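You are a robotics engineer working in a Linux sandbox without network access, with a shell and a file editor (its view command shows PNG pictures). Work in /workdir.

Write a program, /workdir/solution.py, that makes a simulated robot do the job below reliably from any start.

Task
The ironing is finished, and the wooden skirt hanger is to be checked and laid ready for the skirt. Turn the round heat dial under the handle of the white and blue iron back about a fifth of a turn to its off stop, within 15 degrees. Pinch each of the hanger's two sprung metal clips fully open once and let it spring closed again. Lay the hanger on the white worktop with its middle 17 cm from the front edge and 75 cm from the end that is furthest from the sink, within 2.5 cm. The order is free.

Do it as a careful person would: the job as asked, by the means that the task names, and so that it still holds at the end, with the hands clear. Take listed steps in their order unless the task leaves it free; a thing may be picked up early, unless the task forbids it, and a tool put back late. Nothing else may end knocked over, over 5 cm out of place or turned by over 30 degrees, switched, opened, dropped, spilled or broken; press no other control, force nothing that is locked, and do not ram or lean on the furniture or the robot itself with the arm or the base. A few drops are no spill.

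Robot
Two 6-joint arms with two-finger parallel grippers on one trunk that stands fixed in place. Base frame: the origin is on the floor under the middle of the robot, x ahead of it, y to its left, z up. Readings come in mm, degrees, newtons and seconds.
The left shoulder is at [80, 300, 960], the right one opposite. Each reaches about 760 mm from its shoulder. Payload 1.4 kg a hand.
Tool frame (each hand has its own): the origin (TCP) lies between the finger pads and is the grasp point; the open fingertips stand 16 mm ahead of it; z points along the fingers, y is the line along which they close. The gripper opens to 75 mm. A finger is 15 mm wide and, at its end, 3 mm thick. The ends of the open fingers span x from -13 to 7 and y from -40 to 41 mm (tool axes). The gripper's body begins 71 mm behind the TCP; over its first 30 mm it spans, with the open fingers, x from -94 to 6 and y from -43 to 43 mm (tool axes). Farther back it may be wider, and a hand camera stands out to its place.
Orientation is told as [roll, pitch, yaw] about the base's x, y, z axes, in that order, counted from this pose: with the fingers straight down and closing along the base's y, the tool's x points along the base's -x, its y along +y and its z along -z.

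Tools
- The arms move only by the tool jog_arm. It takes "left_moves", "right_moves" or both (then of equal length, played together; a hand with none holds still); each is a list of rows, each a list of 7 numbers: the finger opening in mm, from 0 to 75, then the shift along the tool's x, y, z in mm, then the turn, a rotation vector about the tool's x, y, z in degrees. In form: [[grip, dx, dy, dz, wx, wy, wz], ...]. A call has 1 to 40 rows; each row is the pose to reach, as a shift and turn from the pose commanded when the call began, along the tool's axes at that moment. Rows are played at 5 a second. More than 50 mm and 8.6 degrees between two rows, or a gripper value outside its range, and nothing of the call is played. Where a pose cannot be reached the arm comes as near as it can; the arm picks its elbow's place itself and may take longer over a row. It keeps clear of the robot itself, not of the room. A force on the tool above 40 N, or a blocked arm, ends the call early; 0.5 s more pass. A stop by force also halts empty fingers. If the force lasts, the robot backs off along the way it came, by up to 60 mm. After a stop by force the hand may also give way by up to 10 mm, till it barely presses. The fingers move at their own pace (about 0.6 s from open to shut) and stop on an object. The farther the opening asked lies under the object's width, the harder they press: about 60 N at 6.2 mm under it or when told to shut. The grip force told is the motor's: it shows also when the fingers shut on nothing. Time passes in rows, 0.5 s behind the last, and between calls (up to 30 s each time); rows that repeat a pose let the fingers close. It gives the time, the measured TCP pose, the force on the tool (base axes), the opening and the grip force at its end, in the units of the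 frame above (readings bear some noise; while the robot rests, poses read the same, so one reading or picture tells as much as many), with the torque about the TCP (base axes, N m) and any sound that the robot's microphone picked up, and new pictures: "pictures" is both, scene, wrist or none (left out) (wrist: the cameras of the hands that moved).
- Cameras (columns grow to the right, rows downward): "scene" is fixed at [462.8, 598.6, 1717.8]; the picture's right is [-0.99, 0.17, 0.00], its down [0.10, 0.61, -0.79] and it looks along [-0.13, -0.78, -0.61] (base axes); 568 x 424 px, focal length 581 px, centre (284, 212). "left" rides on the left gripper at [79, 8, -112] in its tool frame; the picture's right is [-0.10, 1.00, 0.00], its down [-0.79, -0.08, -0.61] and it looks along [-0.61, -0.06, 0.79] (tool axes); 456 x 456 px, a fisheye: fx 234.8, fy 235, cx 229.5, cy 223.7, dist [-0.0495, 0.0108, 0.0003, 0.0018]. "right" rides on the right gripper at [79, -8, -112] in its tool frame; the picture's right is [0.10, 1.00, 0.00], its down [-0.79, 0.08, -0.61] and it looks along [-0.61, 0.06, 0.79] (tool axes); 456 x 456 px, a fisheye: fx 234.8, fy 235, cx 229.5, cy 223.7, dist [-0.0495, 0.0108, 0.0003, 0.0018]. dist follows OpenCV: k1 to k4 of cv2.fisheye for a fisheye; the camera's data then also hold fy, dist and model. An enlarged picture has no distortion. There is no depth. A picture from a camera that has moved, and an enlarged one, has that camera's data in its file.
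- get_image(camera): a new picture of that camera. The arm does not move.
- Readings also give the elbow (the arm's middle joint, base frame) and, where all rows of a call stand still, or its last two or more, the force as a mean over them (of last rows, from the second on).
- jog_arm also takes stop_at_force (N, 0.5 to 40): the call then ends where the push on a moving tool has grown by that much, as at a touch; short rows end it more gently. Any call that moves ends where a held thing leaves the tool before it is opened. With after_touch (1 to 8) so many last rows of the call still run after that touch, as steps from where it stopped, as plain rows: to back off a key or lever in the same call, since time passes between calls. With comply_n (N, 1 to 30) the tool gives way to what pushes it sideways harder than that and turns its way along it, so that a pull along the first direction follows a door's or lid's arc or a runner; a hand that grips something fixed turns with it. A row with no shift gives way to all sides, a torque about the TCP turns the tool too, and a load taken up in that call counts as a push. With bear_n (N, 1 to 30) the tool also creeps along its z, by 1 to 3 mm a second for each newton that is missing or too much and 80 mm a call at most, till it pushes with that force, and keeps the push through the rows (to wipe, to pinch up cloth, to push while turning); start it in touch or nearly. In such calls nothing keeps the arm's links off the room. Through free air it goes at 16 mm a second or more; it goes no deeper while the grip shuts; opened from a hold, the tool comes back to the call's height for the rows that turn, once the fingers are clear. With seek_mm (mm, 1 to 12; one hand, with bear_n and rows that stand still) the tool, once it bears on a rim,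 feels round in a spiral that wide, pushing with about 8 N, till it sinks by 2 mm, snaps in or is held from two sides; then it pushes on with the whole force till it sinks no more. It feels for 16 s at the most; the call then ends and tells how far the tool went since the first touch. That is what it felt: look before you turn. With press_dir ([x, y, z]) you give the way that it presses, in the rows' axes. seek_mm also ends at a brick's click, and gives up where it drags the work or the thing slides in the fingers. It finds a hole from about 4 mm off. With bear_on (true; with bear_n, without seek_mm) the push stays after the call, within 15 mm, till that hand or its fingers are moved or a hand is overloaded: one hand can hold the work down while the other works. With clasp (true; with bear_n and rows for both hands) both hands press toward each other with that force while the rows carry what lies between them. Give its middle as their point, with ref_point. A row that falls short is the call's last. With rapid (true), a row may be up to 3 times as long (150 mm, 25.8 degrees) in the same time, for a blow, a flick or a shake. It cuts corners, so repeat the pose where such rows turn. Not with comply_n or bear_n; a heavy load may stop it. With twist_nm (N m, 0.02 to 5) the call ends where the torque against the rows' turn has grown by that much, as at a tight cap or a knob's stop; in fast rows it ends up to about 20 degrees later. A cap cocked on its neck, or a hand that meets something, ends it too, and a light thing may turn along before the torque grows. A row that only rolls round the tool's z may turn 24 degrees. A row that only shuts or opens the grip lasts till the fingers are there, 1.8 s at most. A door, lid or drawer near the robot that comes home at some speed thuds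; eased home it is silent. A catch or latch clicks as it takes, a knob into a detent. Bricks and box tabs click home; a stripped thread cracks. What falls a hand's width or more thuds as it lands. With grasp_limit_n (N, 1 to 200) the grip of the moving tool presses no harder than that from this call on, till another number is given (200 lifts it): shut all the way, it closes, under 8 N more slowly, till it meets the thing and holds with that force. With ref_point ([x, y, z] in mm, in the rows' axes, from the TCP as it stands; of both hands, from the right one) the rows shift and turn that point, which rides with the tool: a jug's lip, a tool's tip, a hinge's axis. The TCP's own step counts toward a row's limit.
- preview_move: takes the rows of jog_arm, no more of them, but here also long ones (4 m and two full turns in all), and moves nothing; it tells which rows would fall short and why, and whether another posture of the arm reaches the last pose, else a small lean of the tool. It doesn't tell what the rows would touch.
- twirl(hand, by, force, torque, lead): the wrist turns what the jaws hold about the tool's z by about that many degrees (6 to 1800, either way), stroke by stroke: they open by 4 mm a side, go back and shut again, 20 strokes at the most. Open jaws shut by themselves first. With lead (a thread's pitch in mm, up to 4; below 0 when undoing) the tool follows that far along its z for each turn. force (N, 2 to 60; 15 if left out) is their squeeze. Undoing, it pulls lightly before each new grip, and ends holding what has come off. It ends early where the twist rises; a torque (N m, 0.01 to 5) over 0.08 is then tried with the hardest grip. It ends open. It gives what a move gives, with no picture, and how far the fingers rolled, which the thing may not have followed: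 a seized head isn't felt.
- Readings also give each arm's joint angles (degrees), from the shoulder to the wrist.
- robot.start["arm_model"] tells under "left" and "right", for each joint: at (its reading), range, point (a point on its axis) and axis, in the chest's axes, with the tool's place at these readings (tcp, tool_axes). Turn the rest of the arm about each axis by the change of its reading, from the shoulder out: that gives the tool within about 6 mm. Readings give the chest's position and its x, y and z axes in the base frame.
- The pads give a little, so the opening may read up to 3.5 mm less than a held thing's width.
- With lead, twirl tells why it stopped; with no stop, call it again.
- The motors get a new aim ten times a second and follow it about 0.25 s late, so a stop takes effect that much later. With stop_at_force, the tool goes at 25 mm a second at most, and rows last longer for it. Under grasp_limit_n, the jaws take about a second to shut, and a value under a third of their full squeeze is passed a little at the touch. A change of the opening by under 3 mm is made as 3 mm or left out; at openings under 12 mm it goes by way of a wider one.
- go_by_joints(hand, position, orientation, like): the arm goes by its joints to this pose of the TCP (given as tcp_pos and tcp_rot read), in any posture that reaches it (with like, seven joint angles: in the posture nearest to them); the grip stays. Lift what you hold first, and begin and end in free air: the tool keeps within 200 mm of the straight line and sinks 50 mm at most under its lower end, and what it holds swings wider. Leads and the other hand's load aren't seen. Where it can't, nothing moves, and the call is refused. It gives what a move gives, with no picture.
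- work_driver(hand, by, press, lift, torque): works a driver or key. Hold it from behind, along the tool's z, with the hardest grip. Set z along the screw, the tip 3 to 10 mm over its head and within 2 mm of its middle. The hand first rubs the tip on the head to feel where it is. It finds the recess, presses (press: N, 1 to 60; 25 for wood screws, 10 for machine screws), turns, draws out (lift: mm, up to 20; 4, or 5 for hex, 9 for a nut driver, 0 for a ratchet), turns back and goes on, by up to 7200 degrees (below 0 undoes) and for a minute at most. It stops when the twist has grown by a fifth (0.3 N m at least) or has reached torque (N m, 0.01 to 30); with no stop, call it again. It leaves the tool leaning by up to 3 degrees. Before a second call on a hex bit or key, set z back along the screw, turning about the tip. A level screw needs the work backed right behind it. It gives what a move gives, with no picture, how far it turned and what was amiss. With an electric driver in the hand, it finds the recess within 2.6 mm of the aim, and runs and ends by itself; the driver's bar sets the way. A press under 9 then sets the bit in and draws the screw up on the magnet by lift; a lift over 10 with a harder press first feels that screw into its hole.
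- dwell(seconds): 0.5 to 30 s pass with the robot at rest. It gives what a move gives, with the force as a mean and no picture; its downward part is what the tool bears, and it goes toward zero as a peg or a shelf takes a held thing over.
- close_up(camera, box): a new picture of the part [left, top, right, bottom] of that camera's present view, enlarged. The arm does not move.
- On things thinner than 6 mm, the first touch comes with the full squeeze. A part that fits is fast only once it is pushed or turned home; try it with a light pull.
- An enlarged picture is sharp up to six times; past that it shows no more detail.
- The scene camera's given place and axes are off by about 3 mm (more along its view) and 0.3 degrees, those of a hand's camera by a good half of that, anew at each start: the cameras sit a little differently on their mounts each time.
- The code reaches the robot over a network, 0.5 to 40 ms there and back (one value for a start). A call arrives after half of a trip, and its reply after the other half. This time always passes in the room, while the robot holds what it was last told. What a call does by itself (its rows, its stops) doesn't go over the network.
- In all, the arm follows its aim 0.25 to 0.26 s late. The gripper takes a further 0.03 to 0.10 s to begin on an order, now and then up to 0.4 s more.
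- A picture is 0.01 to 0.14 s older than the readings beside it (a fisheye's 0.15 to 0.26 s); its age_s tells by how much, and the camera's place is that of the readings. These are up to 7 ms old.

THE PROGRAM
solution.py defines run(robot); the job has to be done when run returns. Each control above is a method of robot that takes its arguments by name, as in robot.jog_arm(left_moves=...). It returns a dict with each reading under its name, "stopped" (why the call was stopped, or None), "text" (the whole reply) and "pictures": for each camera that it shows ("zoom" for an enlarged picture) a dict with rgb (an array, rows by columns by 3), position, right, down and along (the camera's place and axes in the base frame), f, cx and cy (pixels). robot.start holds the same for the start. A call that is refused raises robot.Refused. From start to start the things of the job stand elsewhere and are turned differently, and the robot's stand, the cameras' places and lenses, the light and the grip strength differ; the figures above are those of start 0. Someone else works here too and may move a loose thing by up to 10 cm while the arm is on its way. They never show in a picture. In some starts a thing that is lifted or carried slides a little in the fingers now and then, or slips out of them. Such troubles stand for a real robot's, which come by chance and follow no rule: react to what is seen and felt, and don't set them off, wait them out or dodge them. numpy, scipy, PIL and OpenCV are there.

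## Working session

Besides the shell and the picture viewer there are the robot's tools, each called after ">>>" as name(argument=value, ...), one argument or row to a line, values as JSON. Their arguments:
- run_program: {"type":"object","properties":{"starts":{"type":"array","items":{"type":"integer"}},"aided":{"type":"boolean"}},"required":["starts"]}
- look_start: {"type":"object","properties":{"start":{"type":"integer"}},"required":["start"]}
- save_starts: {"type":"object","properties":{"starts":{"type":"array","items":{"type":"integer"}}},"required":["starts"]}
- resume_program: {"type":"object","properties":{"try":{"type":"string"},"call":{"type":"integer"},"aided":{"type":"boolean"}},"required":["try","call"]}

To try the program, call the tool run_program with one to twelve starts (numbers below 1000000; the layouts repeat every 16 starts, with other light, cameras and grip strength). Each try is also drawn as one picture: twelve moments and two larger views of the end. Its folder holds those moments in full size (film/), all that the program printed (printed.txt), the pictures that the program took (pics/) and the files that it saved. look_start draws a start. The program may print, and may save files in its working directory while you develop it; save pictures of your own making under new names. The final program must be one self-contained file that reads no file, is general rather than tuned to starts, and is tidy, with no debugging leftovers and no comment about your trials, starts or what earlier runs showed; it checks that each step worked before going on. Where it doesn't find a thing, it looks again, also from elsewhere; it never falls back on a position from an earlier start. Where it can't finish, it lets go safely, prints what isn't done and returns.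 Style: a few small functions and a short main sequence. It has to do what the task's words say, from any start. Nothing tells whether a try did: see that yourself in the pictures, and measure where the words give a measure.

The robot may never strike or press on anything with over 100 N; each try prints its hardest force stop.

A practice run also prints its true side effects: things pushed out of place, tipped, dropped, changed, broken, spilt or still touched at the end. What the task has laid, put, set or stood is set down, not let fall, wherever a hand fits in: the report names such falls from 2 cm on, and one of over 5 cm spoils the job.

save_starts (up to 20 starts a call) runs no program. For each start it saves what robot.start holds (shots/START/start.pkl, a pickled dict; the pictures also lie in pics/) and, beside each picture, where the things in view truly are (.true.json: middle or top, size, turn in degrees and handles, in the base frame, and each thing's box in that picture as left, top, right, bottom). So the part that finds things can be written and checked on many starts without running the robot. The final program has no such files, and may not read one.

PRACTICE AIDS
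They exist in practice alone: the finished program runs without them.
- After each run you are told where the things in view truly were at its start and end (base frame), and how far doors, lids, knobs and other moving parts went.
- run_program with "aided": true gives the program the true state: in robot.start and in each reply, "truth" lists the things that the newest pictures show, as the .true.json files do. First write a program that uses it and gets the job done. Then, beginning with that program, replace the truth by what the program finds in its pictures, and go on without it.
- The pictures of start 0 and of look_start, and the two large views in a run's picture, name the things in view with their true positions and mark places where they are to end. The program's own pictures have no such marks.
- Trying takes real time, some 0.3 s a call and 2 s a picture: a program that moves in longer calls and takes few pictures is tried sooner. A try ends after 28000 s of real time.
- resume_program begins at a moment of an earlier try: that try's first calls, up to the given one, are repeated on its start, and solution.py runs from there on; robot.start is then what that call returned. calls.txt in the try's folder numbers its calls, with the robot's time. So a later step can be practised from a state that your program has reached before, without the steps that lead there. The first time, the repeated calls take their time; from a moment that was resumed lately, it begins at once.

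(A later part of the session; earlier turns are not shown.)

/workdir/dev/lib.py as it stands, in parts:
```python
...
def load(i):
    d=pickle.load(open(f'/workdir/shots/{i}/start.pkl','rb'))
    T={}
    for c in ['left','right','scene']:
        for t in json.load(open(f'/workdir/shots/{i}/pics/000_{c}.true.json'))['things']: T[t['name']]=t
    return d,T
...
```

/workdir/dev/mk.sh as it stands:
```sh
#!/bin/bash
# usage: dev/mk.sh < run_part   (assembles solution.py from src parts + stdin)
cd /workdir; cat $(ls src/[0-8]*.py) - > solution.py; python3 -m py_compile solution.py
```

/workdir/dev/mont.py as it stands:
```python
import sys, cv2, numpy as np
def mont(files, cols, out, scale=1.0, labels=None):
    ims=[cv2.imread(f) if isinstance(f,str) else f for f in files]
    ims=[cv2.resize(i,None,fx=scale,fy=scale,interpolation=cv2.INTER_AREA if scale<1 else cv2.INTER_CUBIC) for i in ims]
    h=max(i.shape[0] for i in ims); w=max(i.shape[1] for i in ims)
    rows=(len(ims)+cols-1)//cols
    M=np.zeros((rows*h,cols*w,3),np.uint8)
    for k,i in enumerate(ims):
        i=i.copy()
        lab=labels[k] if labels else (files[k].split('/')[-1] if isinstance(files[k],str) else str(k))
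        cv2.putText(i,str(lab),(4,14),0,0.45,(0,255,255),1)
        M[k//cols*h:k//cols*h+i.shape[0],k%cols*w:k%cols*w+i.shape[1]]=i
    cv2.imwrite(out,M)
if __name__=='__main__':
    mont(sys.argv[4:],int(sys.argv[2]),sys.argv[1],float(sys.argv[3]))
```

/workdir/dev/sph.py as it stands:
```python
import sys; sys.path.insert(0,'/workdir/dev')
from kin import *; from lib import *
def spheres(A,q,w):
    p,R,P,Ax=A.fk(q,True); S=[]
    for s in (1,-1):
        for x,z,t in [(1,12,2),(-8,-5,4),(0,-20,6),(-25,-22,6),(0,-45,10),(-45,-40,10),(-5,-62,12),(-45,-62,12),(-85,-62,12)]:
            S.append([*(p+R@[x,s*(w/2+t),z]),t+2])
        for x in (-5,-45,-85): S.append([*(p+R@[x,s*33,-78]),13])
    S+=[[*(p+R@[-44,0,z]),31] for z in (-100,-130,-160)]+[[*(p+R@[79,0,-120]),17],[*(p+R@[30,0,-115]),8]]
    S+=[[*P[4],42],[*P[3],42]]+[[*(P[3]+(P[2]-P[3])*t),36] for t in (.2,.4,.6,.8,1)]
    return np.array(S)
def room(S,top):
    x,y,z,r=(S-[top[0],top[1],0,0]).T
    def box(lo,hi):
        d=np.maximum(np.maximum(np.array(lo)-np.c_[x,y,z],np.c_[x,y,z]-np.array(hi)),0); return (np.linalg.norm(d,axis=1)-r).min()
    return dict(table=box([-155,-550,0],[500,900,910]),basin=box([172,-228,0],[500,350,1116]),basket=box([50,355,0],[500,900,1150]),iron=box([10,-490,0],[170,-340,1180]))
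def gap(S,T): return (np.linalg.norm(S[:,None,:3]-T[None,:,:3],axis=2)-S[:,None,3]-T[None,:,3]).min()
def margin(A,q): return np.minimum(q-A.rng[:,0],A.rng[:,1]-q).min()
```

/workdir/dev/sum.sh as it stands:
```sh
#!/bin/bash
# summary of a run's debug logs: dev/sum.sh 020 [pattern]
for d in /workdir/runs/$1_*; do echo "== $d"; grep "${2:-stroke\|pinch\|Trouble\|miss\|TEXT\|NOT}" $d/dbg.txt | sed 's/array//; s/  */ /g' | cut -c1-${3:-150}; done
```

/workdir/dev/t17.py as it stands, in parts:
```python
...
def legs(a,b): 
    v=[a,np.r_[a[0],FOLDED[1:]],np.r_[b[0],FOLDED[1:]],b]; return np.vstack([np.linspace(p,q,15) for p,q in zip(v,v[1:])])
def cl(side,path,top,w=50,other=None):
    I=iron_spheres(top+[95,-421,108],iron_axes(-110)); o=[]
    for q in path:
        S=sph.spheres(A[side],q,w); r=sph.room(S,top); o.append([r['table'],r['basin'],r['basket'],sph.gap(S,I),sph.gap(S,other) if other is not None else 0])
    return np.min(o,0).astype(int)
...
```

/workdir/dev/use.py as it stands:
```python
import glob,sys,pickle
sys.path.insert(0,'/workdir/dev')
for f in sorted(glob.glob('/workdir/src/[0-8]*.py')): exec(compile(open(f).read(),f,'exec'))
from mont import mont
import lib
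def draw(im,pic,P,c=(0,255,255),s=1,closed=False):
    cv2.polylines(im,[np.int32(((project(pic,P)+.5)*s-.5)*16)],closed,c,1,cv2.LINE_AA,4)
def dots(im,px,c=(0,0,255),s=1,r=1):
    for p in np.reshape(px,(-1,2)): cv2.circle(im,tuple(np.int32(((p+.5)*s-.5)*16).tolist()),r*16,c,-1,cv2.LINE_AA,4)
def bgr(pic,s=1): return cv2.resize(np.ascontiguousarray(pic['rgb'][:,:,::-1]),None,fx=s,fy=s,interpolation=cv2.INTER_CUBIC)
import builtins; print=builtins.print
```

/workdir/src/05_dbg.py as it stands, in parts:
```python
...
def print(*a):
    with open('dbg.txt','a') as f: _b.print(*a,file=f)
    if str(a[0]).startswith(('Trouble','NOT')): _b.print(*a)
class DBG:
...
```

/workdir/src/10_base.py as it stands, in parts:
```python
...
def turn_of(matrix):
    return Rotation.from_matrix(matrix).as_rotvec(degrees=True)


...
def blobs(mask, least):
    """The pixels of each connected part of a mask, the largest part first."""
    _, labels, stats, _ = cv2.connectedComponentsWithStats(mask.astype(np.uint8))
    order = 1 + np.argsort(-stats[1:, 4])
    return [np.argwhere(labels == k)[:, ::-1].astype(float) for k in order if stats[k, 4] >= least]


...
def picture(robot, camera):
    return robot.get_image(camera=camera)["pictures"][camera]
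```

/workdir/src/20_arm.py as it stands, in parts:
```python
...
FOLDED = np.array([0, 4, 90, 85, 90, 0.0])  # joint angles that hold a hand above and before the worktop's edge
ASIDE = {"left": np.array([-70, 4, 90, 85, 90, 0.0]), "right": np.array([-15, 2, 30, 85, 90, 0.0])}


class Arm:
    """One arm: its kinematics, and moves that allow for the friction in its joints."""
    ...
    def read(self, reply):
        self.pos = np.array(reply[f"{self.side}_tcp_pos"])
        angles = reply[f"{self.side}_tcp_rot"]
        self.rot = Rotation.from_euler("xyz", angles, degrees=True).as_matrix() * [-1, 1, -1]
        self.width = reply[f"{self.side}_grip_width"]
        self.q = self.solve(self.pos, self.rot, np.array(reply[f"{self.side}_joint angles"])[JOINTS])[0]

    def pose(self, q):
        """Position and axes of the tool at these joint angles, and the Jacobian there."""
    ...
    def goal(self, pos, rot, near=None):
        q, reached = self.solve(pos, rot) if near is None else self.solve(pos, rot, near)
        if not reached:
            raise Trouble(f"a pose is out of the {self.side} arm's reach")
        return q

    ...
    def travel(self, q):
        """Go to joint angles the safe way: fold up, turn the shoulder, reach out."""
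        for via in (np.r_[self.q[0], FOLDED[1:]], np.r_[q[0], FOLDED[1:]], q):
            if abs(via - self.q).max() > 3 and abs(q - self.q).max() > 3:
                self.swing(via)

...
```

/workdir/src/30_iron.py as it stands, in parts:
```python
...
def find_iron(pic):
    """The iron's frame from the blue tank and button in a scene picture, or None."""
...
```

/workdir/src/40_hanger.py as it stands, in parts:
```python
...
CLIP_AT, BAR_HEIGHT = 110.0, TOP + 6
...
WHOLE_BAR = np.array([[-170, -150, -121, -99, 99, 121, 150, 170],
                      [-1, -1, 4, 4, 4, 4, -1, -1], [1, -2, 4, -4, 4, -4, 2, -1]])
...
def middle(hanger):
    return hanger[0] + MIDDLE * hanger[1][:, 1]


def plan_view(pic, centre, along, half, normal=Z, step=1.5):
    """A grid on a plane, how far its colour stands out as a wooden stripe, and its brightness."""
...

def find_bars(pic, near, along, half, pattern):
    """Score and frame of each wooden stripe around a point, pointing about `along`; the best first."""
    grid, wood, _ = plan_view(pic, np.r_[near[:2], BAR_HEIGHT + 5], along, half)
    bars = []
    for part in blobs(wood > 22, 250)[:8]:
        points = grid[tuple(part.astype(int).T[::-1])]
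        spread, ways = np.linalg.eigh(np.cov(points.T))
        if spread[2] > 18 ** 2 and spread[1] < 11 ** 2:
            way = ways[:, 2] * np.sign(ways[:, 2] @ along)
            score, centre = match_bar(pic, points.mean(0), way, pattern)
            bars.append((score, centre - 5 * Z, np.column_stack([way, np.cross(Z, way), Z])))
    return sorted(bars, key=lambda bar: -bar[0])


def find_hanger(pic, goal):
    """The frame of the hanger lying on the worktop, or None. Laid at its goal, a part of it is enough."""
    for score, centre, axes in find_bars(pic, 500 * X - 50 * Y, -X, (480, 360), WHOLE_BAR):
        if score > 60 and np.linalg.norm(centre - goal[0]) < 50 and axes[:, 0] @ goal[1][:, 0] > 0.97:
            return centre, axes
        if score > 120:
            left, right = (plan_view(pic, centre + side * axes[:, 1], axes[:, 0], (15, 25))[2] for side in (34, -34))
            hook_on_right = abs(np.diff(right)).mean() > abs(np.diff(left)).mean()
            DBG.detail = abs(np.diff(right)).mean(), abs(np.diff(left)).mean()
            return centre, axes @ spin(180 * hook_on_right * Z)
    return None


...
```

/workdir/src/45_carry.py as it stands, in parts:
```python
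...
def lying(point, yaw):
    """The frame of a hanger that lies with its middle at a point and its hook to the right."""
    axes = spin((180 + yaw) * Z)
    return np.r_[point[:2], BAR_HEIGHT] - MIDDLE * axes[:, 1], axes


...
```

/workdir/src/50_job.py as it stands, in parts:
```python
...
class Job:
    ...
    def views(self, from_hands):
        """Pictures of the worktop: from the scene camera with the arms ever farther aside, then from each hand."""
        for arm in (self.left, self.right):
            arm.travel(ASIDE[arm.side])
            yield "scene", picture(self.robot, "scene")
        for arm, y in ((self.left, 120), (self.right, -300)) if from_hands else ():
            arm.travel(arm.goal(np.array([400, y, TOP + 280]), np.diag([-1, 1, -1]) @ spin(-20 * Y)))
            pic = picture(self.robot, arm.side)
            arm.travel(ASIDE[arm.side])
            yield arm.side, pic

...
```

```bash
cd /workdir && cat > /tmp/a.py <<'E'
__name__='x'; exec(open('/workdir/dev/t17.py').read())
for q in ([0,4,90,85,90,0],[0,4,70,85,90,0],[0,4,60,85,90,0],[0,15,50,85,90,0],[0,25,40,85,90,0],[0,35,30,85,90,0],[0,20,50,85,90,0],[35,20,50,85,90,0],[-15,20,50,85,90,0]):
    for arm in (L,R):
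        p,r,_=arm.pose(np.array(q,float)); print(q,arm.side,'tcp',p.round(),'lean',np.degrees(np.arccos(-r[2,2])).round(),'cam',(p+r@[79,0,-112]).round(),[cl(arm.side,legs(ASIDE[arm.side],np.array(q,float)),np.array([480,ty,910.]),75)[:4] for ty in (0,-200)])
E
python3 /tmp/a.py
```

```text
[0, 4, 90, 85, 90, 0] left tcp [ 307.  300. 1025.] lean 1.0 cam [ 226.  300. 1136.] [array([100, 233, 110, 630]), array([100, 265, 106, 823])]
[0, 4, 90, 85, 90, 0] right tcp [ 307. -300. 1025.] lean 1.0 cam [ 226. -300. 1136.] [array([100, 242, 607,  99]), array([100, 229, 414, 185])]
[0, 4, 70, 85, 90, 0] left tcp [ 362.  300. 1108.] lean 21.0 cam [ 248.  300. 1185.] [array([100, 227, 101, 630]), array([100, 247, 101, 823])]
[0, 4, 70, 85, 90, 0] right tcp [ 362. -300. 1108.] lean 21.0 cam [ 248. -300. 1185.] [array([100, 228, 602,  98]), array([100, 227, 407, 185])]
[0, 4, 60, 85, 90, 0] left tcp [ 378.  300. 1156.] lean 31.0 cam [ 253.  300. 1211.] [array([100, 227, 101, 630]), array([100, 248, 101, 823])]
[0, 4, 60, 85, 90, 0] right tcp [ 378. -300. 1156.] lean 31.0 cam [ 253. -300. 1211.] [array([100, 228, 602,  98]), array([100, 227, 407, 185])]
[0, 15, 50, 85, 90, 0] left tcp [ 427.  300. 1143.] lean 30.0 cam [ 302.  300. 1200.] [array([100, 198,  72, 628]), array([100, 220,  72, 823])]
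[0, 15, 50, 85, 90, 0] right tcp [ 427. -300. 1143.] lean 30.0 cam [ 302. -300. 1200.] [array([100, 199, 597,  87]), array([100, 198, 400, 185])]
[0, 25, 40, 85, 90, 0] left tcp [ 470.  300. 1127.] lean 30.0 cam [ 346.  300. 1185.] [array([100, 161,  41, 624]), array([100, 188,  41, 821])]
[0, 25, 40, 85, 90, 0] right tcp [ 470. -300. 1127.] lean 30.0 cam [ 346. -300. 1184.] [array([100, 162, 594,  60]), array([100, 161, 395, 185])]
[0, 35, 30, 85, 90, 0] left tcp [ 510.  300. 1104.] lean 30.0 cam [ 386.  300. 1162.] [array([100, 116,   1, 618]), array([100, 150,   0, 816])]
[0, 35, 30, 85, 90, 0] right tcp [ 510. -300. 1104.] lean 30.0 cam [ 386. -300. 1161.] [array([100, 118, 592,  41]), array([100, 116, 392, 185])]
[0, 20, 50, 85, 90, 0] left tcp [ 441.  300. 1112.] lean 25.0 cam [ 323.  300. 1180.] [array([100, 168,  47, 625]), array([100, 194,  47, 822])]
[0, 20, 50, 85, 90, 0] right tcp [ 441. -300. 1112.] lean 25.0 cam [ 323. -300. 1180.] [array([100, 169, 594,  73]), array([100, 168, 396, 185])]
[35, 20, 50, 85, 90, 0] left tcp [ 372.   81. 1112.] lean 25.0 cam [ 275.  149. 1180.] [array([100, 213, 111, 417]), array([100, 213, 103, 606])]
[35, 20, 50, 85, 90, 0] right tcp [ 372.  -81. 1112.] lean 25.0 cam [ 275. -149. 1180.] [array([100, 213, 383,  99]), array([100, 213, 212, 185])]
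[-15, 20, 50, 85, 90, 0] left tcp [ 428.  399. 1112.] lean 25.0 cam [ 314.  368. 1180.] [array([100, 170,  48, 712]), array([100, 267,  48, 903])]
[-15, 20, 50, 85, 90, 0] right tcp [ 428. -399. 1112.] lean 25.0 cam [ 314. -368. 1180.] [array([100, 214, 690,  63]), array([100, 169, 497, 156])]
```

```bash
cd /workdir && python3 - <<'E'
s=open('src/50_job.py').read()
a=s.index('        for arm, y in ((self.left, 120)'); b=s.index('            pic = picture(self.robot, arm.side)')
s=s[:a]+'''        for arm in (self.left, self.right) if from_hands else ():
            arm.travel(OVERLOOK[arm.side])
'''+s[b:]
open('src/50_job.py','w').write(s)
s=open('src/20_arm.py').read()
s=s.replace('''90, 0.0])}
''','''90, 0.0])}
OVERLOOK = {"left": np.array([30, 10, 60, 85, 90, 0.0]), "right": np.array([0, 10, 60, 85, 90, 0.0])}
''')
open('src/20_arm.py','w').write(s)
E
cat > dev/run_views.py <<'E'
_run=run
def run(robot):
    global Job
    job=Job(robot); goal=job.goal()
    for cam,pic in job.views(True):
        DBG.scores.clear(); h=find_hanger(pic,goal); i=find_iron(pic)
        print('VIEW',cam,DBG.scores,h and (middle(h),h[1][:,0]),i and (i[0],i[1][:,0]))
    Job=lambda r: job
    _run(robot)
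E
dev/mk.sh < dev/run_views.py
```

```text
(no output)
```

>>> run_program(
  starts=[226,209,239,222,210],
)

```text
start 226: the program ran to its end; ended at 333 s after 166 calls; force stops 0; side effects: none; picture: runs/026_start226/film.png
truly, at the start (base frame, mm): steam iron heat dial middle [575.0, -421.0, 1018.0], turned to 70.0 degrees (shut 0.0, open 270.0); skirt hanger left clip middle [576.0, -85.0, 923.0], turned to -0.0 degrees (shut 0.0, open 22.0); skirt hanger right clip middle [356.0, -85.0, 923.0], turned to -0.0 degrees (shut 0.0, open 22.0); skirt hanger middle [466.0, -106.0, 916.0], turned -180.0 degrees; white worktop top [480.0, 0.0, 910.0], turned -180.0 degrees; washer programme dial middle [299.0, 320.0, 754.0], turned to 0.0 degrees (shut 0.0, open 300.0); washer start button middle [305.0, 523.0, 730.0], slid to -0.0 (shut 0.0, open 3.0); washer extra rinse button middle [305.0, 567.0, 730.0], slid to -0.0 (shut 0.0, open 3.0); steam iron middle [569.0, -419.0, 1035.0], turned 160.0 degrees; washer spin speed button middle [305.0, 611.0, 730.0], slid to -0.0 (shut 0.0, open 3.0); steam iron cord middle [621.0, -488.0, 918.0]; detergent drawer middle [367.0, 760.0, 736.0], slid to 0.0 (shut 0.0, open 150.0)
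truly, at the end (base frame, mm): steam iron heat dial middle [575.0, -421.0, 1018.0], turned to 0.0 degrees (shut 0.0, open 270.0); skirt hanger left clip middle [588.0, 200.0, 923.0], turned to -0.0 degrees (shut 0.0, open 22.0); skirt hanger right clip middle [374.0, 250.0, 923.0], turned to -0.0 degrees (shut 0.0, open 22.0); skirt hanger middle [476.0, 204.0, 916.0], turned 167.0 degrees; white worktop top [480.0, 0.0, 910.0], turned -180.0 degrees; boiler mains switch middle [211.0, -537.0, 1101.0], turned to 10.0 degrees (shut -10.0, open 10.0); washer programme dial middle [299.0, 320.0, 754.0], turned to 0.0 degrees (shut 0.0, open 300.0); steam iron middle [569.0, -419.0, 1035.0], turned 160.0 degrees
truly, parts that move: steam iron heat dial turns from 0 (shut) to 270 (open) degrees: 70 at the start, -0 to 70 on the way, 0 at the end; skirt hanger left clip turns from 0 (shut) to 22 (open) degrees: -0 at the start, -0 to 22 on the way, -0 at the end; skirt hanger right clip turns from 0 (shut) to 22 (open) degrees: -0 at the start, -0 to 22 on the way, -0 at the end; washer programme dial turns from 0 (shut) to 300 (open) degrees: 0 at the start, 0 to 0 on the way, 0 at the end; washer start button slides from 0 (shut) to 3 (open) mm: -0 at the start, -0 to -0 on the way, -0 at the end; washer extra rinse button slides from 0 (shut) to 3 (open) mm: -0 at the start, -0 to -0 on the way, -0 at the end; washer spin speed button slides from 0 (shut) to 3 (open) mm: -0 at the start, -0 to -0 on the way, -0 at the end; detergent drawer slides from 0 (shut) to 150 (open) mm: 0 at the start, 0 to 0 on the way, 0 at the end
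Trouble in the step 'pinch both clips': the hanger is no longer where it was seen

start 209: the program ran to its end; ended at 275 s after 140 calls; force stops 0; side effects: none; picture: runs/026_start209/film.png
truly, at the start (base frame, mm): steam iron heat dial middle [625.0, -471.0, 1018.0], turned to 70.0 degrees (shut 0.0, open 270.0); skirt hanger left clip middle [629.0, -260.0, 923.0], turned to -0.0 degrees (shut 0.0, open 22.0); skirt hanger right clip middle [409.0, -260.0, 923.0], turned to -0.0 degrees (shut 0.0, open 22.0); skirt hanger middle [519.0, -281.0, 916.0], turned -180.0 degrees; white worktop top [530.0, -50.0, 910.0], turned -180.0 degrees; washer programme dial middle [349.0, 270.0, 754.0], turned to 0.0 degrees (shut 0.0, open 300.0); washer start button middle [355.0, 473.0, 730.0], slid to -0.0 (shut 0.0, open 3.0); washer extra rinse button middle [355.0, 517.0, 730.0], slid to -0.0 (shut 0.0, open 3.0); washer spin speed button middle [355.0, 561.0, 730.0], slid to -0.0 (shut 0.0, open 3.0); bucket handle middle [399.0, 81.0, 666.0], turned to -0.0 degrees (shut 0.0, open 200.0); boiler mains switch middle [261.0, -587.0, 1101.0], turned to 10.0 degrees (shut -10.0, open 10.0); steam iron middle [619.0, -469.0, 1035.0], turned 160.0 degrees; steam iron cord middle [671.0, -538.0, 918.0]; bucket middle [452.0, 5.0, 601.0], turned -180.0 degrees; detergent drawer middle [417.0, 710.0, 736.0], slid to 0.0 (shut 0.0, open 150.0)
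truly, at the end (base frame, mm): steam iron heat dial middle [625.0, -471.0, 1018.0], turned to 0.0 degrees (shut 0.0, open 270.0); skirt hanger left clip middle [642.0, 113.0, 923.0], turned to -0.0 degrees (shut 0.0, open 22.0); skirt hanger right clip middle [436.0, 190.0, 923.0], turned to -0.0 degrees (shut 0.0, open 22.0); skirt hanger middle [532.0, 132.0, 916.0], turned 159.0 degrees; white worktop top [530.0, -50.0, 910.0], turned -180.0 degrees; washer extra rinse button middle [355.0, 517.0, 730.0], slid to -0.0 (shut 0.0, open 3.0); washer spin speed button middle [355.0, 561.0, 730.0], slid to -0.0 (shut 0.0, open 3.0); washer start button middle [355.0, 473.0, 730.0], slid to -0.0 (shut 0.0, open 3.0); steam iron middle [619.0, -469.0, 1035.0], turned 160.0 degrees; washer programme dial middle [349.0, 270.0, 754.0], turned to 0.0 degrees (shut 0.0, open 300.0); detergent drawer middle [417.0, 710.0, 736.0], slid to 0.0 (shut 0.0, open 150.0); steam iron cord middle [671.0, -538.0, 918.0]
truly, parts that move: steam iron heat dial turns from 0 (shut) to 270 (open) degrees: 70 at the start, -0 to 70.1 on the way, 0 at the end; skirt hanger left clip turns from 0 (shut) to 22 (open) degrees: -0 at the start, -0 to 22 on the way, -0 at the end; skirt hanger right clip turns from 0 (shut) to 22 (open) degrees: -0 at the start, -0 to 22 on the way, -0 at the end; washer programme dial turns from 0 (shut) to 300 (open) degrees: 0 at the start, 0 to 0 on the way, 0 at the end; washer start button slides from 0 (shut) to 3 (open) mm: -0 at the start, -0 to -0 on the way, -0 at the end; washer extra rinse button slides from 0 (shut) to 3 (open) mm: -0 at the start, -0 to -0 on the way, -0 at the end; washer spin speed button slides from 0 (shut) to 3 (open) mm: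 -0 at the start, -0 to -0 on the way, -0 at the end; bucket handle turns from 0 (shut) to 200 (open) degrees: -0 at the start, -0 to -0 on the way, -0 at the end

start 239: the program ran to its end; ended at 232 s after 121 calls; force stops 0; side effects: none; picture: runs/026_start239/film.png
truly, at the start (base frame, mm): steam iron heat dial middle [575.0, -421.0, 1018.0], turned to 70.0 degrees (shut 0.0, open 270.0); skirt hanger left clip middle [582.0, -126.0, 923.0], turned to -0.0 degrees (shut 0.0, open 22.0); skirt hanger right clip middle [362.0, -126.0, 923.0], turned to -0.0 degrees (shut 0.0, open 22.0); skirt hanger middle [472.0, -147.0, 916.0], turned -180.0 degrees; white worktop top [480.0, 0.0, 910.0], turned -180.0 degrees; washer start button middle [305.0, 523.0, 730.0], slid to -0.0 (shut 0.0, open 3.0); washer programme dial middle [299.0, 320.0, 754.0], turned to 0.0 degrees (shut 0.0, open 300.0); washer extra rinse button middle [305.0, 567.0, 730.0], slid to -0.0 (shut 0.0, open 3.0); steam iron middle [569.0, -419.0, 1035.0], turned 160.0 degrees; washer spin speed button middle [305.0, 611.0, 730.0], slid to -0.0 (shut 0.0, open 3.0); steam iron cord middle [621.0, -488.0, 918.0]; detergent drawer middle [367.0, 760.0, 736.0], slid to 0.0 (shut 0.0, open 150.0)
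truly, at the end (base frame, mm): steam iron heat dial middle [576.0, -421.0, 1018.0], turned to 0.0 degrees (shut 0.0, open 270.0); skirt hanger left clip middle [597.0, 200.0, 923.0], turned to -0.0 degrees (shut 0.0, open 22.0); skirt hanger right clip middle [381.0, 243.0, 923.0], turned to -0.0 degrees (shut 0.0, open 22.0); skirt hanger middle [485.0, 201.0, 916.0], turned 169.0 degrees; white worktop top [480.0, 0.0, 910.0], turned -180.0 degrees; steam iron middle [569.0, -419.0, 1035.0], turned 160.0 degrees; washer start button middle [305.0, 523.0, 730.0], slid to -0.0 (shut 0.0, open 3.0); washer extra rinse button middle [305.0, 567.0, 730.0], slid to -0.0 (shut 0.0, open 3.0); washer spin speed button middle [305.0, 611.0, 730.0], slid to -0.0 (shut 0.0, open 3.0); washer programme dial middle [299.0, 320.0, 754.0], turned to 0.0 degrees (shut 0.0, open 300.0); steam iron cord middle [621.0, -487.0, 918.0]; detergent drawer middle [367.0, 760.0, 736.0], slid to 0.0 (shut 0.0, open 150.0)
truly, parts that move: steam iron heat dial turns from 0 (shut) to 270 (open) degrees: 70 at the start, -0 to 70 on the way, 0 at the end; skirt hanger left clip turns from 0 (shut) to 22 (open) degrees: -0 at the start, -0 to 22 on the way, -0 at the end; skirt hanger right clip turns from 0 (shut) to 22 (open) degrees: -0 at the start, -0 to 22 on the way, -0 at the end; washer start button slides from 0 (shut) to 3 (open) mm: -0 at the start, -0 to -0 on the way, -0 at the end; washer programme dial turns from 0 (shut) to 300 (open) degrees: 0 at the start, 0 to 0 on the way, 0 at the end; washer extra rinse button slides from 0 (shut) to 3 (open) mm: -0 at the start, -0 to -0 on the way, -0 at the end; washer spin speed button slides from 0 (shut) to 3 (open) mm: -0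 at the start, -0 to -0 on the way, -0 at the end; detergent drawer slides from 0 (shut) to 150 (open) mm: 0 at the start, 0 to 0 on the way, 0 at the end

start 222: the program ran to its end; ended at 233 s after 121 calls; force stops 0; side effects: none; picture: runs/026_start222/film.png
truly, at the start (base frame, mm): steam iron heat dial middle [575.0, -621.0, 1018.0], turned to 70.0 degrees (shut 0.0, open 270.0); skirt hanger left clip middle [551.0, -194.0, 923.0], turned to -0.0 degrees (shut 0.0, open 22.0); skirt hanger right clip middle [331.0, -194.0, 923.0], turned to -0.0 degrees (shut 0.0, open 22.0); skirt hanger middle [441.0, -215.0, 916.0], turned -180.0 degrees; white worktop top [480.0, -200.0, 910.0], turned -180.0 degrees; washer start button middle [305.0, 323.0, 730.0], slid to -0.0 (shut 0.0, open 3.0); washer extra rinse button middle [305.0, 367.0, 730.0], slid to -0.0 (shut 0.0, open 3.0); washer spin speed button middle [305.0, 411.0, 730.0], slid to -0.0 (shut 0.0, open 3.0); washer programme dial middle [299.0, 120.0, 754.0], turned to 0.0 degrees (shut 0.0, open 300.0); steam iron middle [569.0, -619.0, 1035.0], turned 160.0 degrees; detergent drawer middle [367.0, 560.0, 736.0], slid to 0.0 (shut 0.0, open 150.0); handkerchief middle [718.0, 372.0, 918.0], its own corners [[817.0, 483.0, 919.0], [610.0, 468.0, 918.0], [619.0, 261.0, 918.0], [826.0, 274.0, 918.0]], 100% lying open
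truly, at the end (base frame, mm): steam iron heat dial middle [575.0, -621.0, 1018.0], turned to 0.0 degrees (shut 0.0, open 270.0); skirt hanger left clip middle [585.0, -48.0, 923.0], turned to -0.0 degrees (shut 0.0, open 22.0); skirt hanger right clip middle [403.0, 75.0, 923.0], turned to -0.0 degrees (shut 0.0, open 22.0); skirt hanger middle [483.0, -4.0, 916.0], turned 146.0 degrees; white worktop top [480.0, -200.0, 910.0], turned -180.0 degrees; washer spin speed button middle [305.0, 411.0, 730.0], slid to -0.0 (shut 0.0, open 3.0); detergent drawer middle [367.0, 560.0, 736.0], slid to 0.0 (shut 0.0, open 150.0); washer extra rinse button middle [305.0, 367.0, 730.0], slid to -0.0 (shut 0.0, open 3.0); washer start button middle [305.0, 323.0, 730.0], slid to -0.0 (shut 0.0, open 3.0); bucket handle middle [349.0, -69.0, 666.0], turned to -0.0 degrees (shut 0.0, open 200.0); steam iron middle [569.0, -619.0, 1035.0], turned 160.0 degrees
truly, parts that move: steam iron heat dial turns from 0 (shut) to 270 (open) degrees: 70 at the start, -0 to 70 on the way, 0 at the end; skirt hanger left clip turns from 0 (shut) to 22 (open) degrees: -0 at the start, -0 to 22 on the way, -0 at the end; skirt hanger right clip turns from 0 (shut) to 22 (open) degrees: -0 at the start, -0 to 22 on the way, -0 at the end; washer start button slides from 0 (shut) to 3 (open) mm: -0 at the start, -0 to -0 on the way, -0 at the end; washer extra rinse button slides from 0 (shut) to 3 (open) mm: -0 at the start, -0 to -0 on the way, -0 at the end; washer spin speed button slides from 0 (shut) to 3 (open) mm: -0 at the start, -0 to -0 on the way, -0 at the end; washer programme dial turns from 0 (shut) to 300 (open) degrees: 0 at the start, 0 to 0 on the way, 0 at the end; detergent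 drawer slides from 0 (shut) to 150 (open) mm: 0 at the start, 0 to 0 on the way, 0 at the end

start 210: the program ran to its end; ended at 271 s after 141 calls; force stops 0; side effects: none; picture: runs/026_start210/film.png
truly, at the start (base frame, mm): steam iron heat dial middle [575.0, -421.0, 1018.0], turned to 70.0 degrees (shut 0.0, open 270.0); skirt hanger left clip middle [576.0, -85.0, 923.0], turned to -0.0 degrees (shut 0.0, open 22.0); skirt hanger right clip middle [356.0, -85.0, 923.0], turned to -0.0 degrees (shut 0.0, open 22.0); skirt hanger middle [466.0, -106.0, 916.0], turned -180.0 degrees; white worktop top [480.0, 0.0, 910.0], turned -180.0 degrees; washer programme dial middle [299.0, 320.0, 754.0], turned to 0.0 degrees (shut 0.0, open 300.0); washer start button middle [305.0, 523.0, 730.0], slid to -0.0 (shut 0.0, open 3.0); washer extra rinse button middle [305.0, 567.0, 730.0], slid to -0.0 (shut 0.0, open 3.0); steam iron middle [569.0, -419.0, 1035.0], turned 160.0 degrees; washer spin speed button middle [305.0, 611.0, 730.0], slid to -0.0 (shut 0.0, open 3.0); steam iron cord middle [621.0, -488.0, 918.0]; detergent drawer middle [367.0, 760.0, 736.0], slid to 0.0 (shut 0.0, open 150.0)
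truly, at the end (base frame, mm): steam iron heat dial middle [575.0, -421.0, 1018.0], turned to 0.0 degrees (shut 0.0, open 270.0); skirt hanger left clip middle [587.0, 191.0, 923.0], turned to -0.0 degrees (shut 0.0, open 22.0); skirt hanger right clip middle [373.0, 243.0, 923.0], turned to -0.0 degrees (shut 0.0, open 22.0); skirt hanger middle [475.0, 197.0, 916.0], turned 166.0 degrees; white worktop top [480.0, 0.0, 910.0], turned -180.0 degrees; steam iron middle [569.0, -419.0, 1035.0], turned 160.0 degrees; washer start button middle [305.0, 523.0, 730.0], slid to -0.0 (shut 0.0, open 3.0); washer extra rinse button middle [305.0, 567.0, 730.0], slid to -0.0 (shut 0.0, open 3.0); washer programme dial middle [299.0, 320.0, 754.0], turned to 0.0 degrees (shut 0.0, open 300.0); steam iron cord middle [621.0, -488.0, 918.0]
truly, parts that move: steam iron heat dial turns from 0 (shut) to 270 (open) degrees: 70 at the start, -0 to 70 on the way, 0 at the end; skirt hanger left clip turns from 0 (shut) to 22 (open) degrees: -0 at the start, -0 to 22 on the way, -0 at the end; skirt hanger right clip turns from 0 (shut) to 22 (open) degrees: -0 at the start, -0 to 22 on the way, -0 at the end; washer programme dial turns from 0 (shut) to 300 (open) degrees: 0 at the start, 0 to 0 on the way, 0 at the end; washer start button slides from 0 (shut) to 3 (open) mm: -0 at the start, -0 to -0 on the way, -0 at the end; washer extra rinse button slides from 0 (shut) to 3 (open) mm: -0 at the start, -0 to -0 on the way, -0 at the end; washer spin speed button slides from 0 (shut) to 3 (open) mm: -0 at the start, -0 to -0 on the way, -0 at the end; detergent drawer slides from 0 (shut) to 150 (open) mm: 0 at the start, 0 to 0 on the way, 0 at the end
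```

```bash
cd /workdir; dev/sum.sh 026 'stroke\|Trouble\|miss\|NOT\|goal\|fetch\|VIEW\|near' 190 | sed 's/array//g'; cd runs; python3 ../dev/mont.py ../dev/m.png 4 .75 $(ls 026_start226/pics/*.png | grep -v zoom | sed -n 4,5p) $(ls 026_start222/pics/*.png | grep -v zoom | sed -n 4,5p) $(ls 026_start226/pics/*.png | tail -3) $(ls 026_start209/pics/*.png | tail -1)
```

```text
== /workdir/runs/026_start209
goal [508.5 114.7 910. ] yaw 0.75 [17.1 3.4 5. 1.7]
VIEW scene [(165, 52), (55, 2)] (([ 506.8, -302.6, 916. ]), ([-1., -0., 0.])) (([ 615.7, -509.4, 1018.3]), ([-0.4, -0.9, 0. ]))
VIEW scene [(166, 52), (56, 3)] (([ 506.7, -302.5, 916. ]), ([-1., -0., 0.])) (([ 615.4, -509.7, 1018.3]), ([-0.4, -0.9, 0. ]))
VIEW left [(116, 22)] None None
VIEW right [(147, 43), (59, 7)] (([ 523.7, -281.7, 916. ]), ([-1., -0., 0.])) None
stroke end [-16.6 -0.2 3.4] lag [ 0.8 33.3 0. ] F [-0.2 6.6 3.1]
fetch [ 506.7 -295.6 916. ] [-1. -0. 0.] None scene
near right [ 506.7 -295.6 916. ] [-1. -0. 0.] (1, 20, 38)
fetch [447.7 -49.3 916. ] [-1. 0.2 0. ] (1, 25, 38) scene
miss 10.7 scene [8.6 6.4 0. ] [(169, 58), (57, 5), (68, 32), (62, 29), (158, 46), (55, 3)]
fetch [531.6 127.8 916. ] [-0.9 0.4 0. ] (1, 20, 38) scene
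miss 3.3 scene [1.6 2.9 0. ] [(158, 46), (55, 3), (77, 36), (74, 36), (163, 55), (54, 4)]
== /workdir/runs/026_start210
goal [468.6 195.3 910. ] yaw 1.25 [15. 1.6 4.5 1.3]
VIEW scene [(157, 53), (49, 13), (60, 16), (47, 2)] (([ 469.1, -110.2, 916. ]), ([-1., 0., 0.])) (([ 577.9, -426.6, 1018.3]), ([-0.3, -1. , 0. ]))
VIEW scene [(157, 52), (47, 12), (60, 15), (52, 11)] (([ 469.3, -110.3, 916. ]), ([-1., 0., 0.])) (([ 577.9, -426.8, 1018.3]), ([-0.3, -1. , 0. ]))
VIEW left [(93, 9), (65, 5)] None None
VIEW right [(121, 17)] (([ 452.5, -119.8, 916. ]), ([-1., -0., 0.])) None
stroke end [-17.6 1.9 5.4] lag [ 2.9 34.2 4.1] F [0.7 6.3 2.6]
fetch [ 469.3 -103.2 916. ] [-1. 0. 0.] None scene
near right [ 469.3 -103.2 916. ] [-1. 0. 0.] (1, 20, 38)
fetch [419.7 -31.5 916. ] [-1. 0.2 0. ] (1, 20, 38) scene
miss 11.3 scene [ -1.6 -11.2 0. ] [(55, 10), (59, 21), (60, 23), (152, 53), (50, 4), (51, 5)]
fetch [480.7 191.1 916. ] [-1. 0.2 0. ] (1, 20, 38) scene
miss 3.7 scene [-1.9 -3.1 0. ] [(68, 30), (67, 29), (153, 54), (38, 11), (50, 3), (54, 7)]
== /workdir/runs/026_start222
goal [471. 4.3 910. ] yaw 1.25 [13.5 1. 4.7 0.6]
VIEW scene [(180, 67), (62, 1)] (([ 443.3, -207.2, 916. ]), ([-1., 0., 0.])) (([ 578. , -622.8, 1018.3]), ([-0.4, -0.9, 0. ]))
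VIEW scene [(183, 68), (62, 2)] (([ 443.4, -207.2, 916. ]), ([-1., 0., 0.])) (([ 577.9, -622.5, 1018.3]), ([-0.4, -0.9, 0. ]))
VIEW left [(136, 36)] (([ 442.1, -220.6, 916. ]), ([-1., 0., 0.])) None
VIEW right [(149, 48)] (([ 440.4, -217.6, 916. ]), ([-1., -0., 0.])) (([ 592.3, -623.1, 1018.3]), ([-0.3, -1. , 0. ]))
stroke end [-18.9 -0.1 2.2] lag [ 3.1 33.7 -0. ] F [-0. 4.8 3.1]
fetch [ 443.6 -200.2 916. ] [-1. 0. 0.] None scene
near right [ 443.6 -200.2 916. ] [-1. 0. 0.] (1, 20, 38)
fetch [424.8 -25.3 916. ] [-1. 0.2 0. ] (1, 20, 38) scene
miss 3.2 scene [ 2.2 -2.3 0. ] [(157, 49), (62, 2), (60, 22), (59, 21), (125, 25), (63, 2)]
== /workdir/runs/026_start226
goal [470.8 198.3 910. ] yaw 1.25 [12.1 10.8 4.2 0.9]
VIEW scene [(83, 6), (179, 63), (77, 9)] (([ 468.5, -104.8, 916. ]), ([-1., -0., 0.])) (([ 579.6, -428.9, 1018.3]), ([-0.4, -0.9, 0. ]))
VIEW scene [(84, 8), (177, 64), (77, 5)] (([ 468.7, -104.8, 916. ]), ([-1., -0., 0.])) (([ 579.6, -428.5, 1018.3]), ([-0.4, -0.9, 0. ]))
VIEW left [(98, 11)] None None
VIEW right [(114, 13), (78, 11)] None None
stroke end [-16.4 -0.1 4.6] lag [ 3.6 32.6 3.6] F [0.7 6.1 3.3]
fetch [468.4 -97.7 916. ] [-1. -0. 0.] None scene
near right [468.4 -97.7 916. ] [-1. -0. 0.] (1, 20, 38)
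Trouble in the step 'pinch both clips': the hanger is no longer where it was seen
fetch [ 468.2 -196.1 916. ] [-1. 0. 0.] None scene
near right [ 468.2 -196.1 916. ] [-1. 0. 0.] (1, 20, 38)
fetch [424.9 -25.8 916. ] [-1. 0.2 0. ] (1, 20, 38) scene
miss 33.5 left [ 11.1 -31.6 0. ] [(78, 6), (44, 3), (85, 7), (76, 5), (45, 4), (120, 20)]
fetch [495.4 173.8 916. ] [-1. 0.2 0. ] (1, 20, 38) left
miss 14.8 left [ 7.6 -12.7 0. ] [(78, 9), (50, 5), (84, 8), (78, 7), (51, 6), (124, 17)]
== /workdir/runs/026_start239
goal [472.6 199.3 910. ] yaw 1.00 [11.7 11.7 4.5 1.5]
VIEW scene [(161, 53), (50, 7), (83, 4)] (([ 474.7, -146.6, 916. ]), ([-1., -0., 0.])) (([ 573.9, -436.5, 1018.3]), ([-0.5, -0.9, 0. ]))
VIEW scene [(161, 53), (51, 6), (82, 4)] (([ 474.8, -146.6, 916. ]), ([-1., -0., 0.])) (([ 573.8, -436.7, 1018.3]), ([-0.5, -0.9, 0. ]))
VIEW left [(130, 38)] (([ 458.4, -123.3, 916. ]), ([-1., 0., 0.])) None
VIEW right [(154, 50)] (([ 482.6, -146.3, 916. ]), ([-1., 0., 0.])) (([ 527. , -442.5, 1018.3]), ([-0.8, -0.6, 0. ]))
stroke end [-13. 1.6 10.1] lag [ 2.3 35.6 0.6] F [-0.9 7.4 1.5]
fetch [ 474.9 -139.6 916. ] [-1. -0. 0.] None scene
near right [ 474.9 -139.6 916. ] [-1. -0. 0.] (1, 20, 38)
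fetch [424. -31. 916.] [-1. 0.1 0. ] (1, 20, 38) scene
miss 4.5 scene [3.8 2.5 0. ] [(86, 6), (62, 24), (63, 24), (159, 45), (51, 7), (81, 3)]
```

View /workdir/dev/m.png

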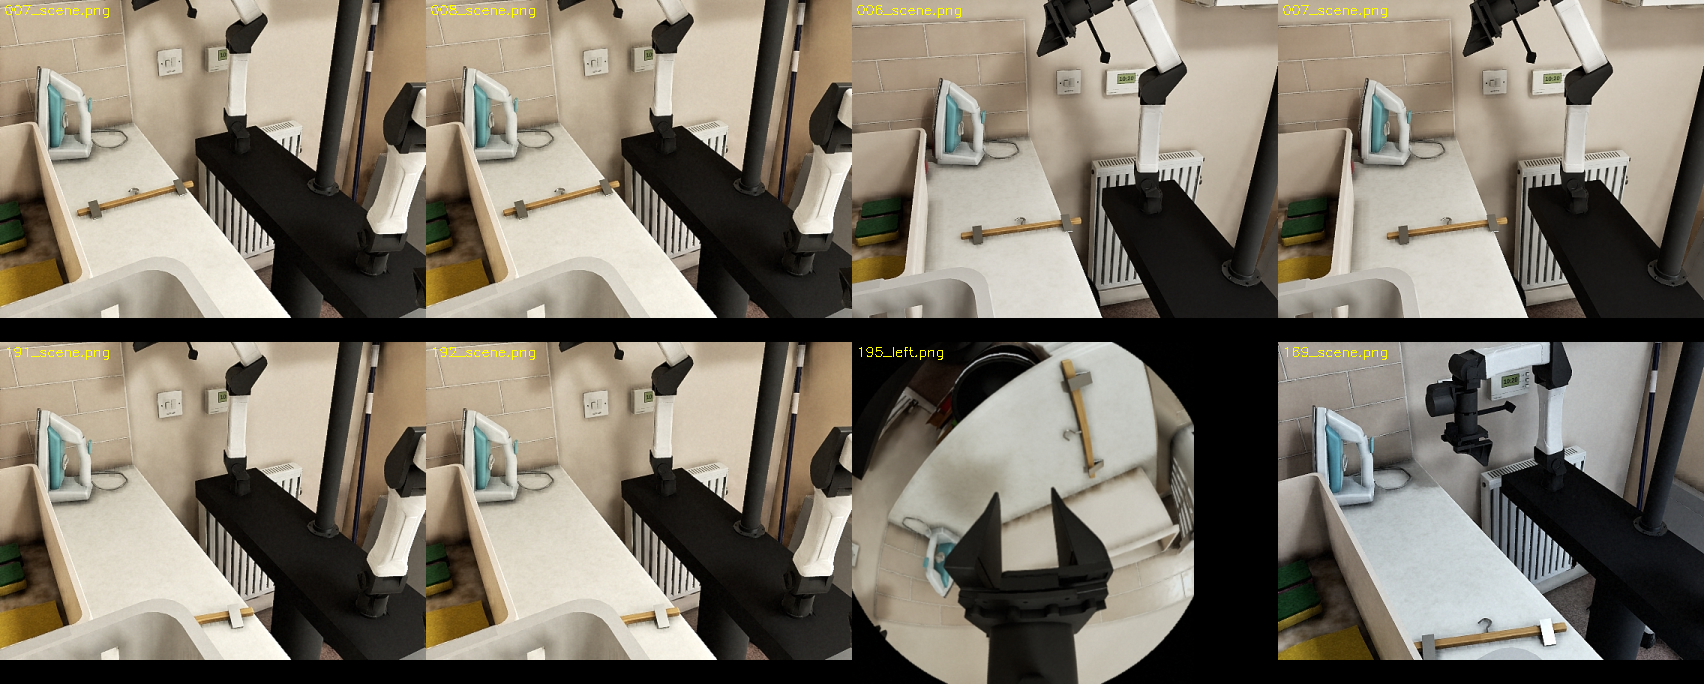

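```bash
cd /workdir && cp src/40_hanger.py /tmp/40_old.py && python3 - <<'E'
s=open('src/40_hanger.py').read()
s=s.replace('''    bars = []
    for part in blobs(wood > 22, 250)[:8]:''','''    bridged = cv2.morphologyEx(np.uint8(wood > 22), cv2.MORPH_CLOSE, np.ones((1, 21)))     # across the clips
    bars = []
    for part in blobs(bridged, 250)[:8]:''')
a=s.index('    for score, centre, axes in find_bars(pic, 500'); b=s.index('        if score > 120:')
s=s[:a]+'''    for score, centre, axes in find_bars(pic, goal[0], goal[1][:, 0], (60, 175), WHOLE_BAR):
        if score > 20 and np.linalg.norm(centre - goal[0]) < 50 and axes[:, 0] @ goal[1][:, 0] > 0.97:
            return centre, axes
    for score, centre, axes in find_bars(pic, 500 * X - 50 * Y, -X, (480, 360), WHOLE_BAR):
'''+s[b:]
open('src/40_hanger.py','w').write(s)
E
cat > dev/t40.py <<'E'
exec(open('/workdir/dev/use.py').read())
import glob,json
new=find_hanger,refind_hanger
G=dict(globals()); exec(open('/tmp/40_old.py').read(),G); old=G['find_hanger'],G['refind_hanger']
class R: pass
r=R(); r.start=lib.load(0)[0]; L=Arm(r,'left')
def goal_of(top):
    gp=top+[2,200,0]; x,y,_=gp-L.points[0]; return lying(gp,np.degrees(np.arctan2(y,x)))
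tops={s:np.array(lib.load(s)[1]['white worktop'].get('top') or lib.load(s)[1]['white worktop']['centre']) for s in range(16)}
def cmp(name,p,g):
    a=old[0](p,g); DBG.scores.clear(); b=new[0](p,g)
    if (a is None)!=(b is None) or a and (np.linalg.norm(a[0]-b[0])>2 or a[1][:,0]@b[1][:,0]<.9998):
        print(name,'old',a and (middle(a)-middle(g))[:2],'new',b and (middle(b)-middle(g))[:2],a and b and round(turn_of(a[1].T@b[1])[2],1),DBG.scores)
if __name__=='__main__':
  n=0
  for s in list(range(16))+list(range(200,240)): cmp(s,lib.load(s)[0]['pictures']['scene'],goal_of(tops[s%16])); n+=1
  for d in sorted(glob.glob('runs/02[0236]_*')):
    for f in sorted(glob.glob(d+'/pics/*scene.png'))[2:]: cmp(f,lib.pic(f),goal_of(tops[int(d.split('start')[1])%16])); n+=1
  print(n)
E
python3 dev/t40.py
```

```text
12 old [  -0.8 -357.1] new None None [(71, 2), (102, 20), (47, 1)]
211 old [ -35.7 -229.1] new None None [(76, 15), (53, 1)]
226 old [ -13.2 -304.7] new None None [(77, 16)]/workdir/src/40_hanger.py:33: RuntimeWarning: divide by zero encountered in divide
  total = 1.5 * np.cumsum((np.clip(wood / np.percentile(wood[abs(at) < 40], 75), 0, 1) - 0.5) * (light > 45))
/workdir/src/40_hanger.py:33: RuntimeWarning: invalid value encountered in divide
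  total = 1.5 * np.cumsum((np.clip(wood / np.percentile(wood[abs(at) < 40], 75), 0, 1) - 0.5) * (light > 45))
Traceback (most recent call last):
  File "/workdir/dev/t40.py", line 16, in <module>
    for s in list(range(16))+list(range(200,240)): cmp(s,lib.load(s)[0]['pictures']['scene'],goal_of(tops[s%16])); n+=1
                                                   ~~~^^^^^^^^^^^^^^^^^^^^^^^^^^^^^^^^^^^^^^^^^^^^^^^^^^^^^^^^^^^
  File "/workdir/dev/t40.py", line 11, in cmp
    a=old[0](p,g); DBG.scores.clear(); b=new[0](p,g)
                                         ~~~~~~^^^^^
  File "/workdir/src/40_hanger.py", line 63, in find_hanger
    for score, centre, axes in find_bars(pic, 500 * X - 50 * Y, -X, (480, 360), WHOLE_BAR):
                               ~~~~~~~~~^^^^^^^^^^^^^^^^^^^^^^^^^^^^^^^^^^^^^^^^^^^^^^^^^^
  File "/workdir/src/40_hanger.py", line 53, in find_bars
    score, centre = match_bar(pic, points.mean(0), way, pattern)
                    ~~~~~~~~~^^^^^^^^^^^^^^^^^^^^^^^^^^^^^^^^^^^
  File "/workdir/src/40_hanger.py", line 39, in match_bar
    DBG.scores.append((round(scores.max()), round(scores.max() - scores[abs(shifts - shift) > 10].max())))
                       ~~~~~^^^^^^^^^^^^^^
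ValueError: cannot convert float NaN to integer
```

```bash
cd /workdir && cp /tmp/40_old.py src/40_hanger.py && python3 - <<'E'
s=open('src/40_hanger.py').read()
s=s.replace('def find_bars(pic, near, along, half, pattern):','def find_bars(pic, near, along, half, pattern, bridge=1):')
s=s.replace('''    """Score and frame of each wooden stripe around a point, pointing about `along`; the best first."""''','''    """Score and frame of each wooden stripe around a point, pointing about `along`; the best first.

    Pieces that lie in line, less than `bridge` grid steps apart, count as one stripe."""''')
s=s.replace('''    bars = []
    for part in blobs(wood > 22, 250)[:8]:''','''    bars = []
    for part in blobs(cv2.morphologyEx(np.uint8(wood > 22), cv2.MORPH_CLOSE, np.ones((1, bridge))), 250)[:8]:''')
a=s.index('    for score, centre, axes in find_bars(pic, 500'); b=s.index('        if score > 120:')
s=s[:a]+'''    along = goal[1][:, 0]
    for score, centre, axes in (find_bars(pic, goal[0] + 40 * along, along, (60, 135), WHOLE_BAR, bridge=21)
                                + find_bars(pic, 500 * X - 50 * Y, -X, (480, 360), WHOLE_BAR)):
        if score > 20 and np.linalg.norm(centre - goal[0]) < 50 and axes[:, 0] @ along > 0.97:
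            return centre, axes
'''+s[b:]
s=s.replace('''    total = 1.5 * np.cumsum((np.clip(wood / np.percentile(wood[abs(at) < 40], 75), 0, 1) - 0.5) * (light > 45))''','''    share = np.clip(wood / max(1, np.percentile(wood[abs(at) < 40], 75)), 0, 1)
    total = 1.5 * np.cumsum((share - 0.5) * (light > 45))''')
open('src/40_hanger.py','w').write(s)
E
python3 dev/t40.py
```

```text
runs/023_start44/pics/186_scene.png old [16.8  6.6] new [16.9 10.1] -3.5 [(108, 48), (80, 9), (55, 10), (81, 15), (45, 3)]
runs/023_start44/pics/189_scene.png old [16.8  6.6] new [16.5 10.1] -3.7 [(108, 47), (82, 13), (54, 11), (80, 15), (44, 3)]
runs/023_start44/pics/194_scene.png old [16.8  6.5] new [16.6 10.1] -3.8 [(108, 47), (80, 11), (55, 14), (79, 14), (44, 2)]
runs/023_start44/pics/197_scene.png old [16.8  6.6] new [16.8 10.1] -3.6 [(108, 48), (80, 12), (56, 14), (80, 15), (44, 3)]
runs/023_start44/pics/202_scene.png old [16.9  6.6] new [16.8 10.1] -3.6 [(107, 47), (79, 13), (56, 13), (79, 14), (46, 4)]
runs/023_start44/pics/205_scene.png old [17.   6.6] new [16.6 10.2] -3.6 [(107, 46), (74, 11), (55, 10), (80, 15), (44, 2)]
runs/023_start44/pics/210_scene.png old [16.7  6.6] new [16.7 10.2] -3.7 [(108, 47), (80, 11), (56, 13), (79, 13), (43, 3)]
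runs/023_start44/pics/213_scene.png old [16.5  6.8] new [16.8 10.1] -3.6 [(107, 48), (80, 12), (54, 11), (80, 15), (42, 2)]
runs/023_start44/pics/218_scene.png old [16.7  6.8] new [16.6 10.2] -3.5 [(107, 47), (79, 11), (56, 13), (80, 16), (44, 3)]
runs/023_start44/pics/221_scene.png old [16.8  6.6] new [16.5 10.3] -3.5 [(108, 46), (76, 11), (56, 13), (80, 15), (44, 3)]
196
```

```bash
cd /workdir && cat > /tmp/a.py <<'E'
__name__='x'; exec(open('/workdir/dev/t40.py').read())
ims=[]
for f in sorted(glob.glob('runs/026_start226/pics/*scene.png'))[-3::2]:
    p=lib.pic(f); g=goal_of(tops[2]); DBG.scores.clear(); along=g[1][:,0]
    print(f,find_bars(p, g[0] + 40 * along, along, (60, 135), WHOLE_BAR, bridge=21),DBG.scores)
    grid,wood,light=plan_view(p,np.r_[(g[0]+40*along)[:2],BAR_HEIGHT+5],along,(60,135))
    ims.append(np.hstack([np.clip(wood*3,0,255),255*(wood>22),light]))
cv2.imwrite('dev/m.png',cv2.resize(np.vstack(ims).astype(np.uint8),None,fx=2,fy=2))
E
python3 /tmp/a.py
```

```text
runs/026_start226/pics/163_scene.png [(np.float64(0.0), array([400.5, 212.4, 916. ]), array([[-1. , -0.2,  0. ],
       [ 0.2, -1. ,  0. ],
       [ 0. ,  0. ,  1. ]]))] [(46, 4)]
runs/026_start226/pics/192_scene.png [(np.float64(51.41880431351615), array([410.7, 226.8, 916. ]), array([[-1. , -0.2,  0. ],
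       [ 0.2, -1. ,  0. ],
       [ 0. ,  0. ,  1. ]]))] [(51, 6)]
```

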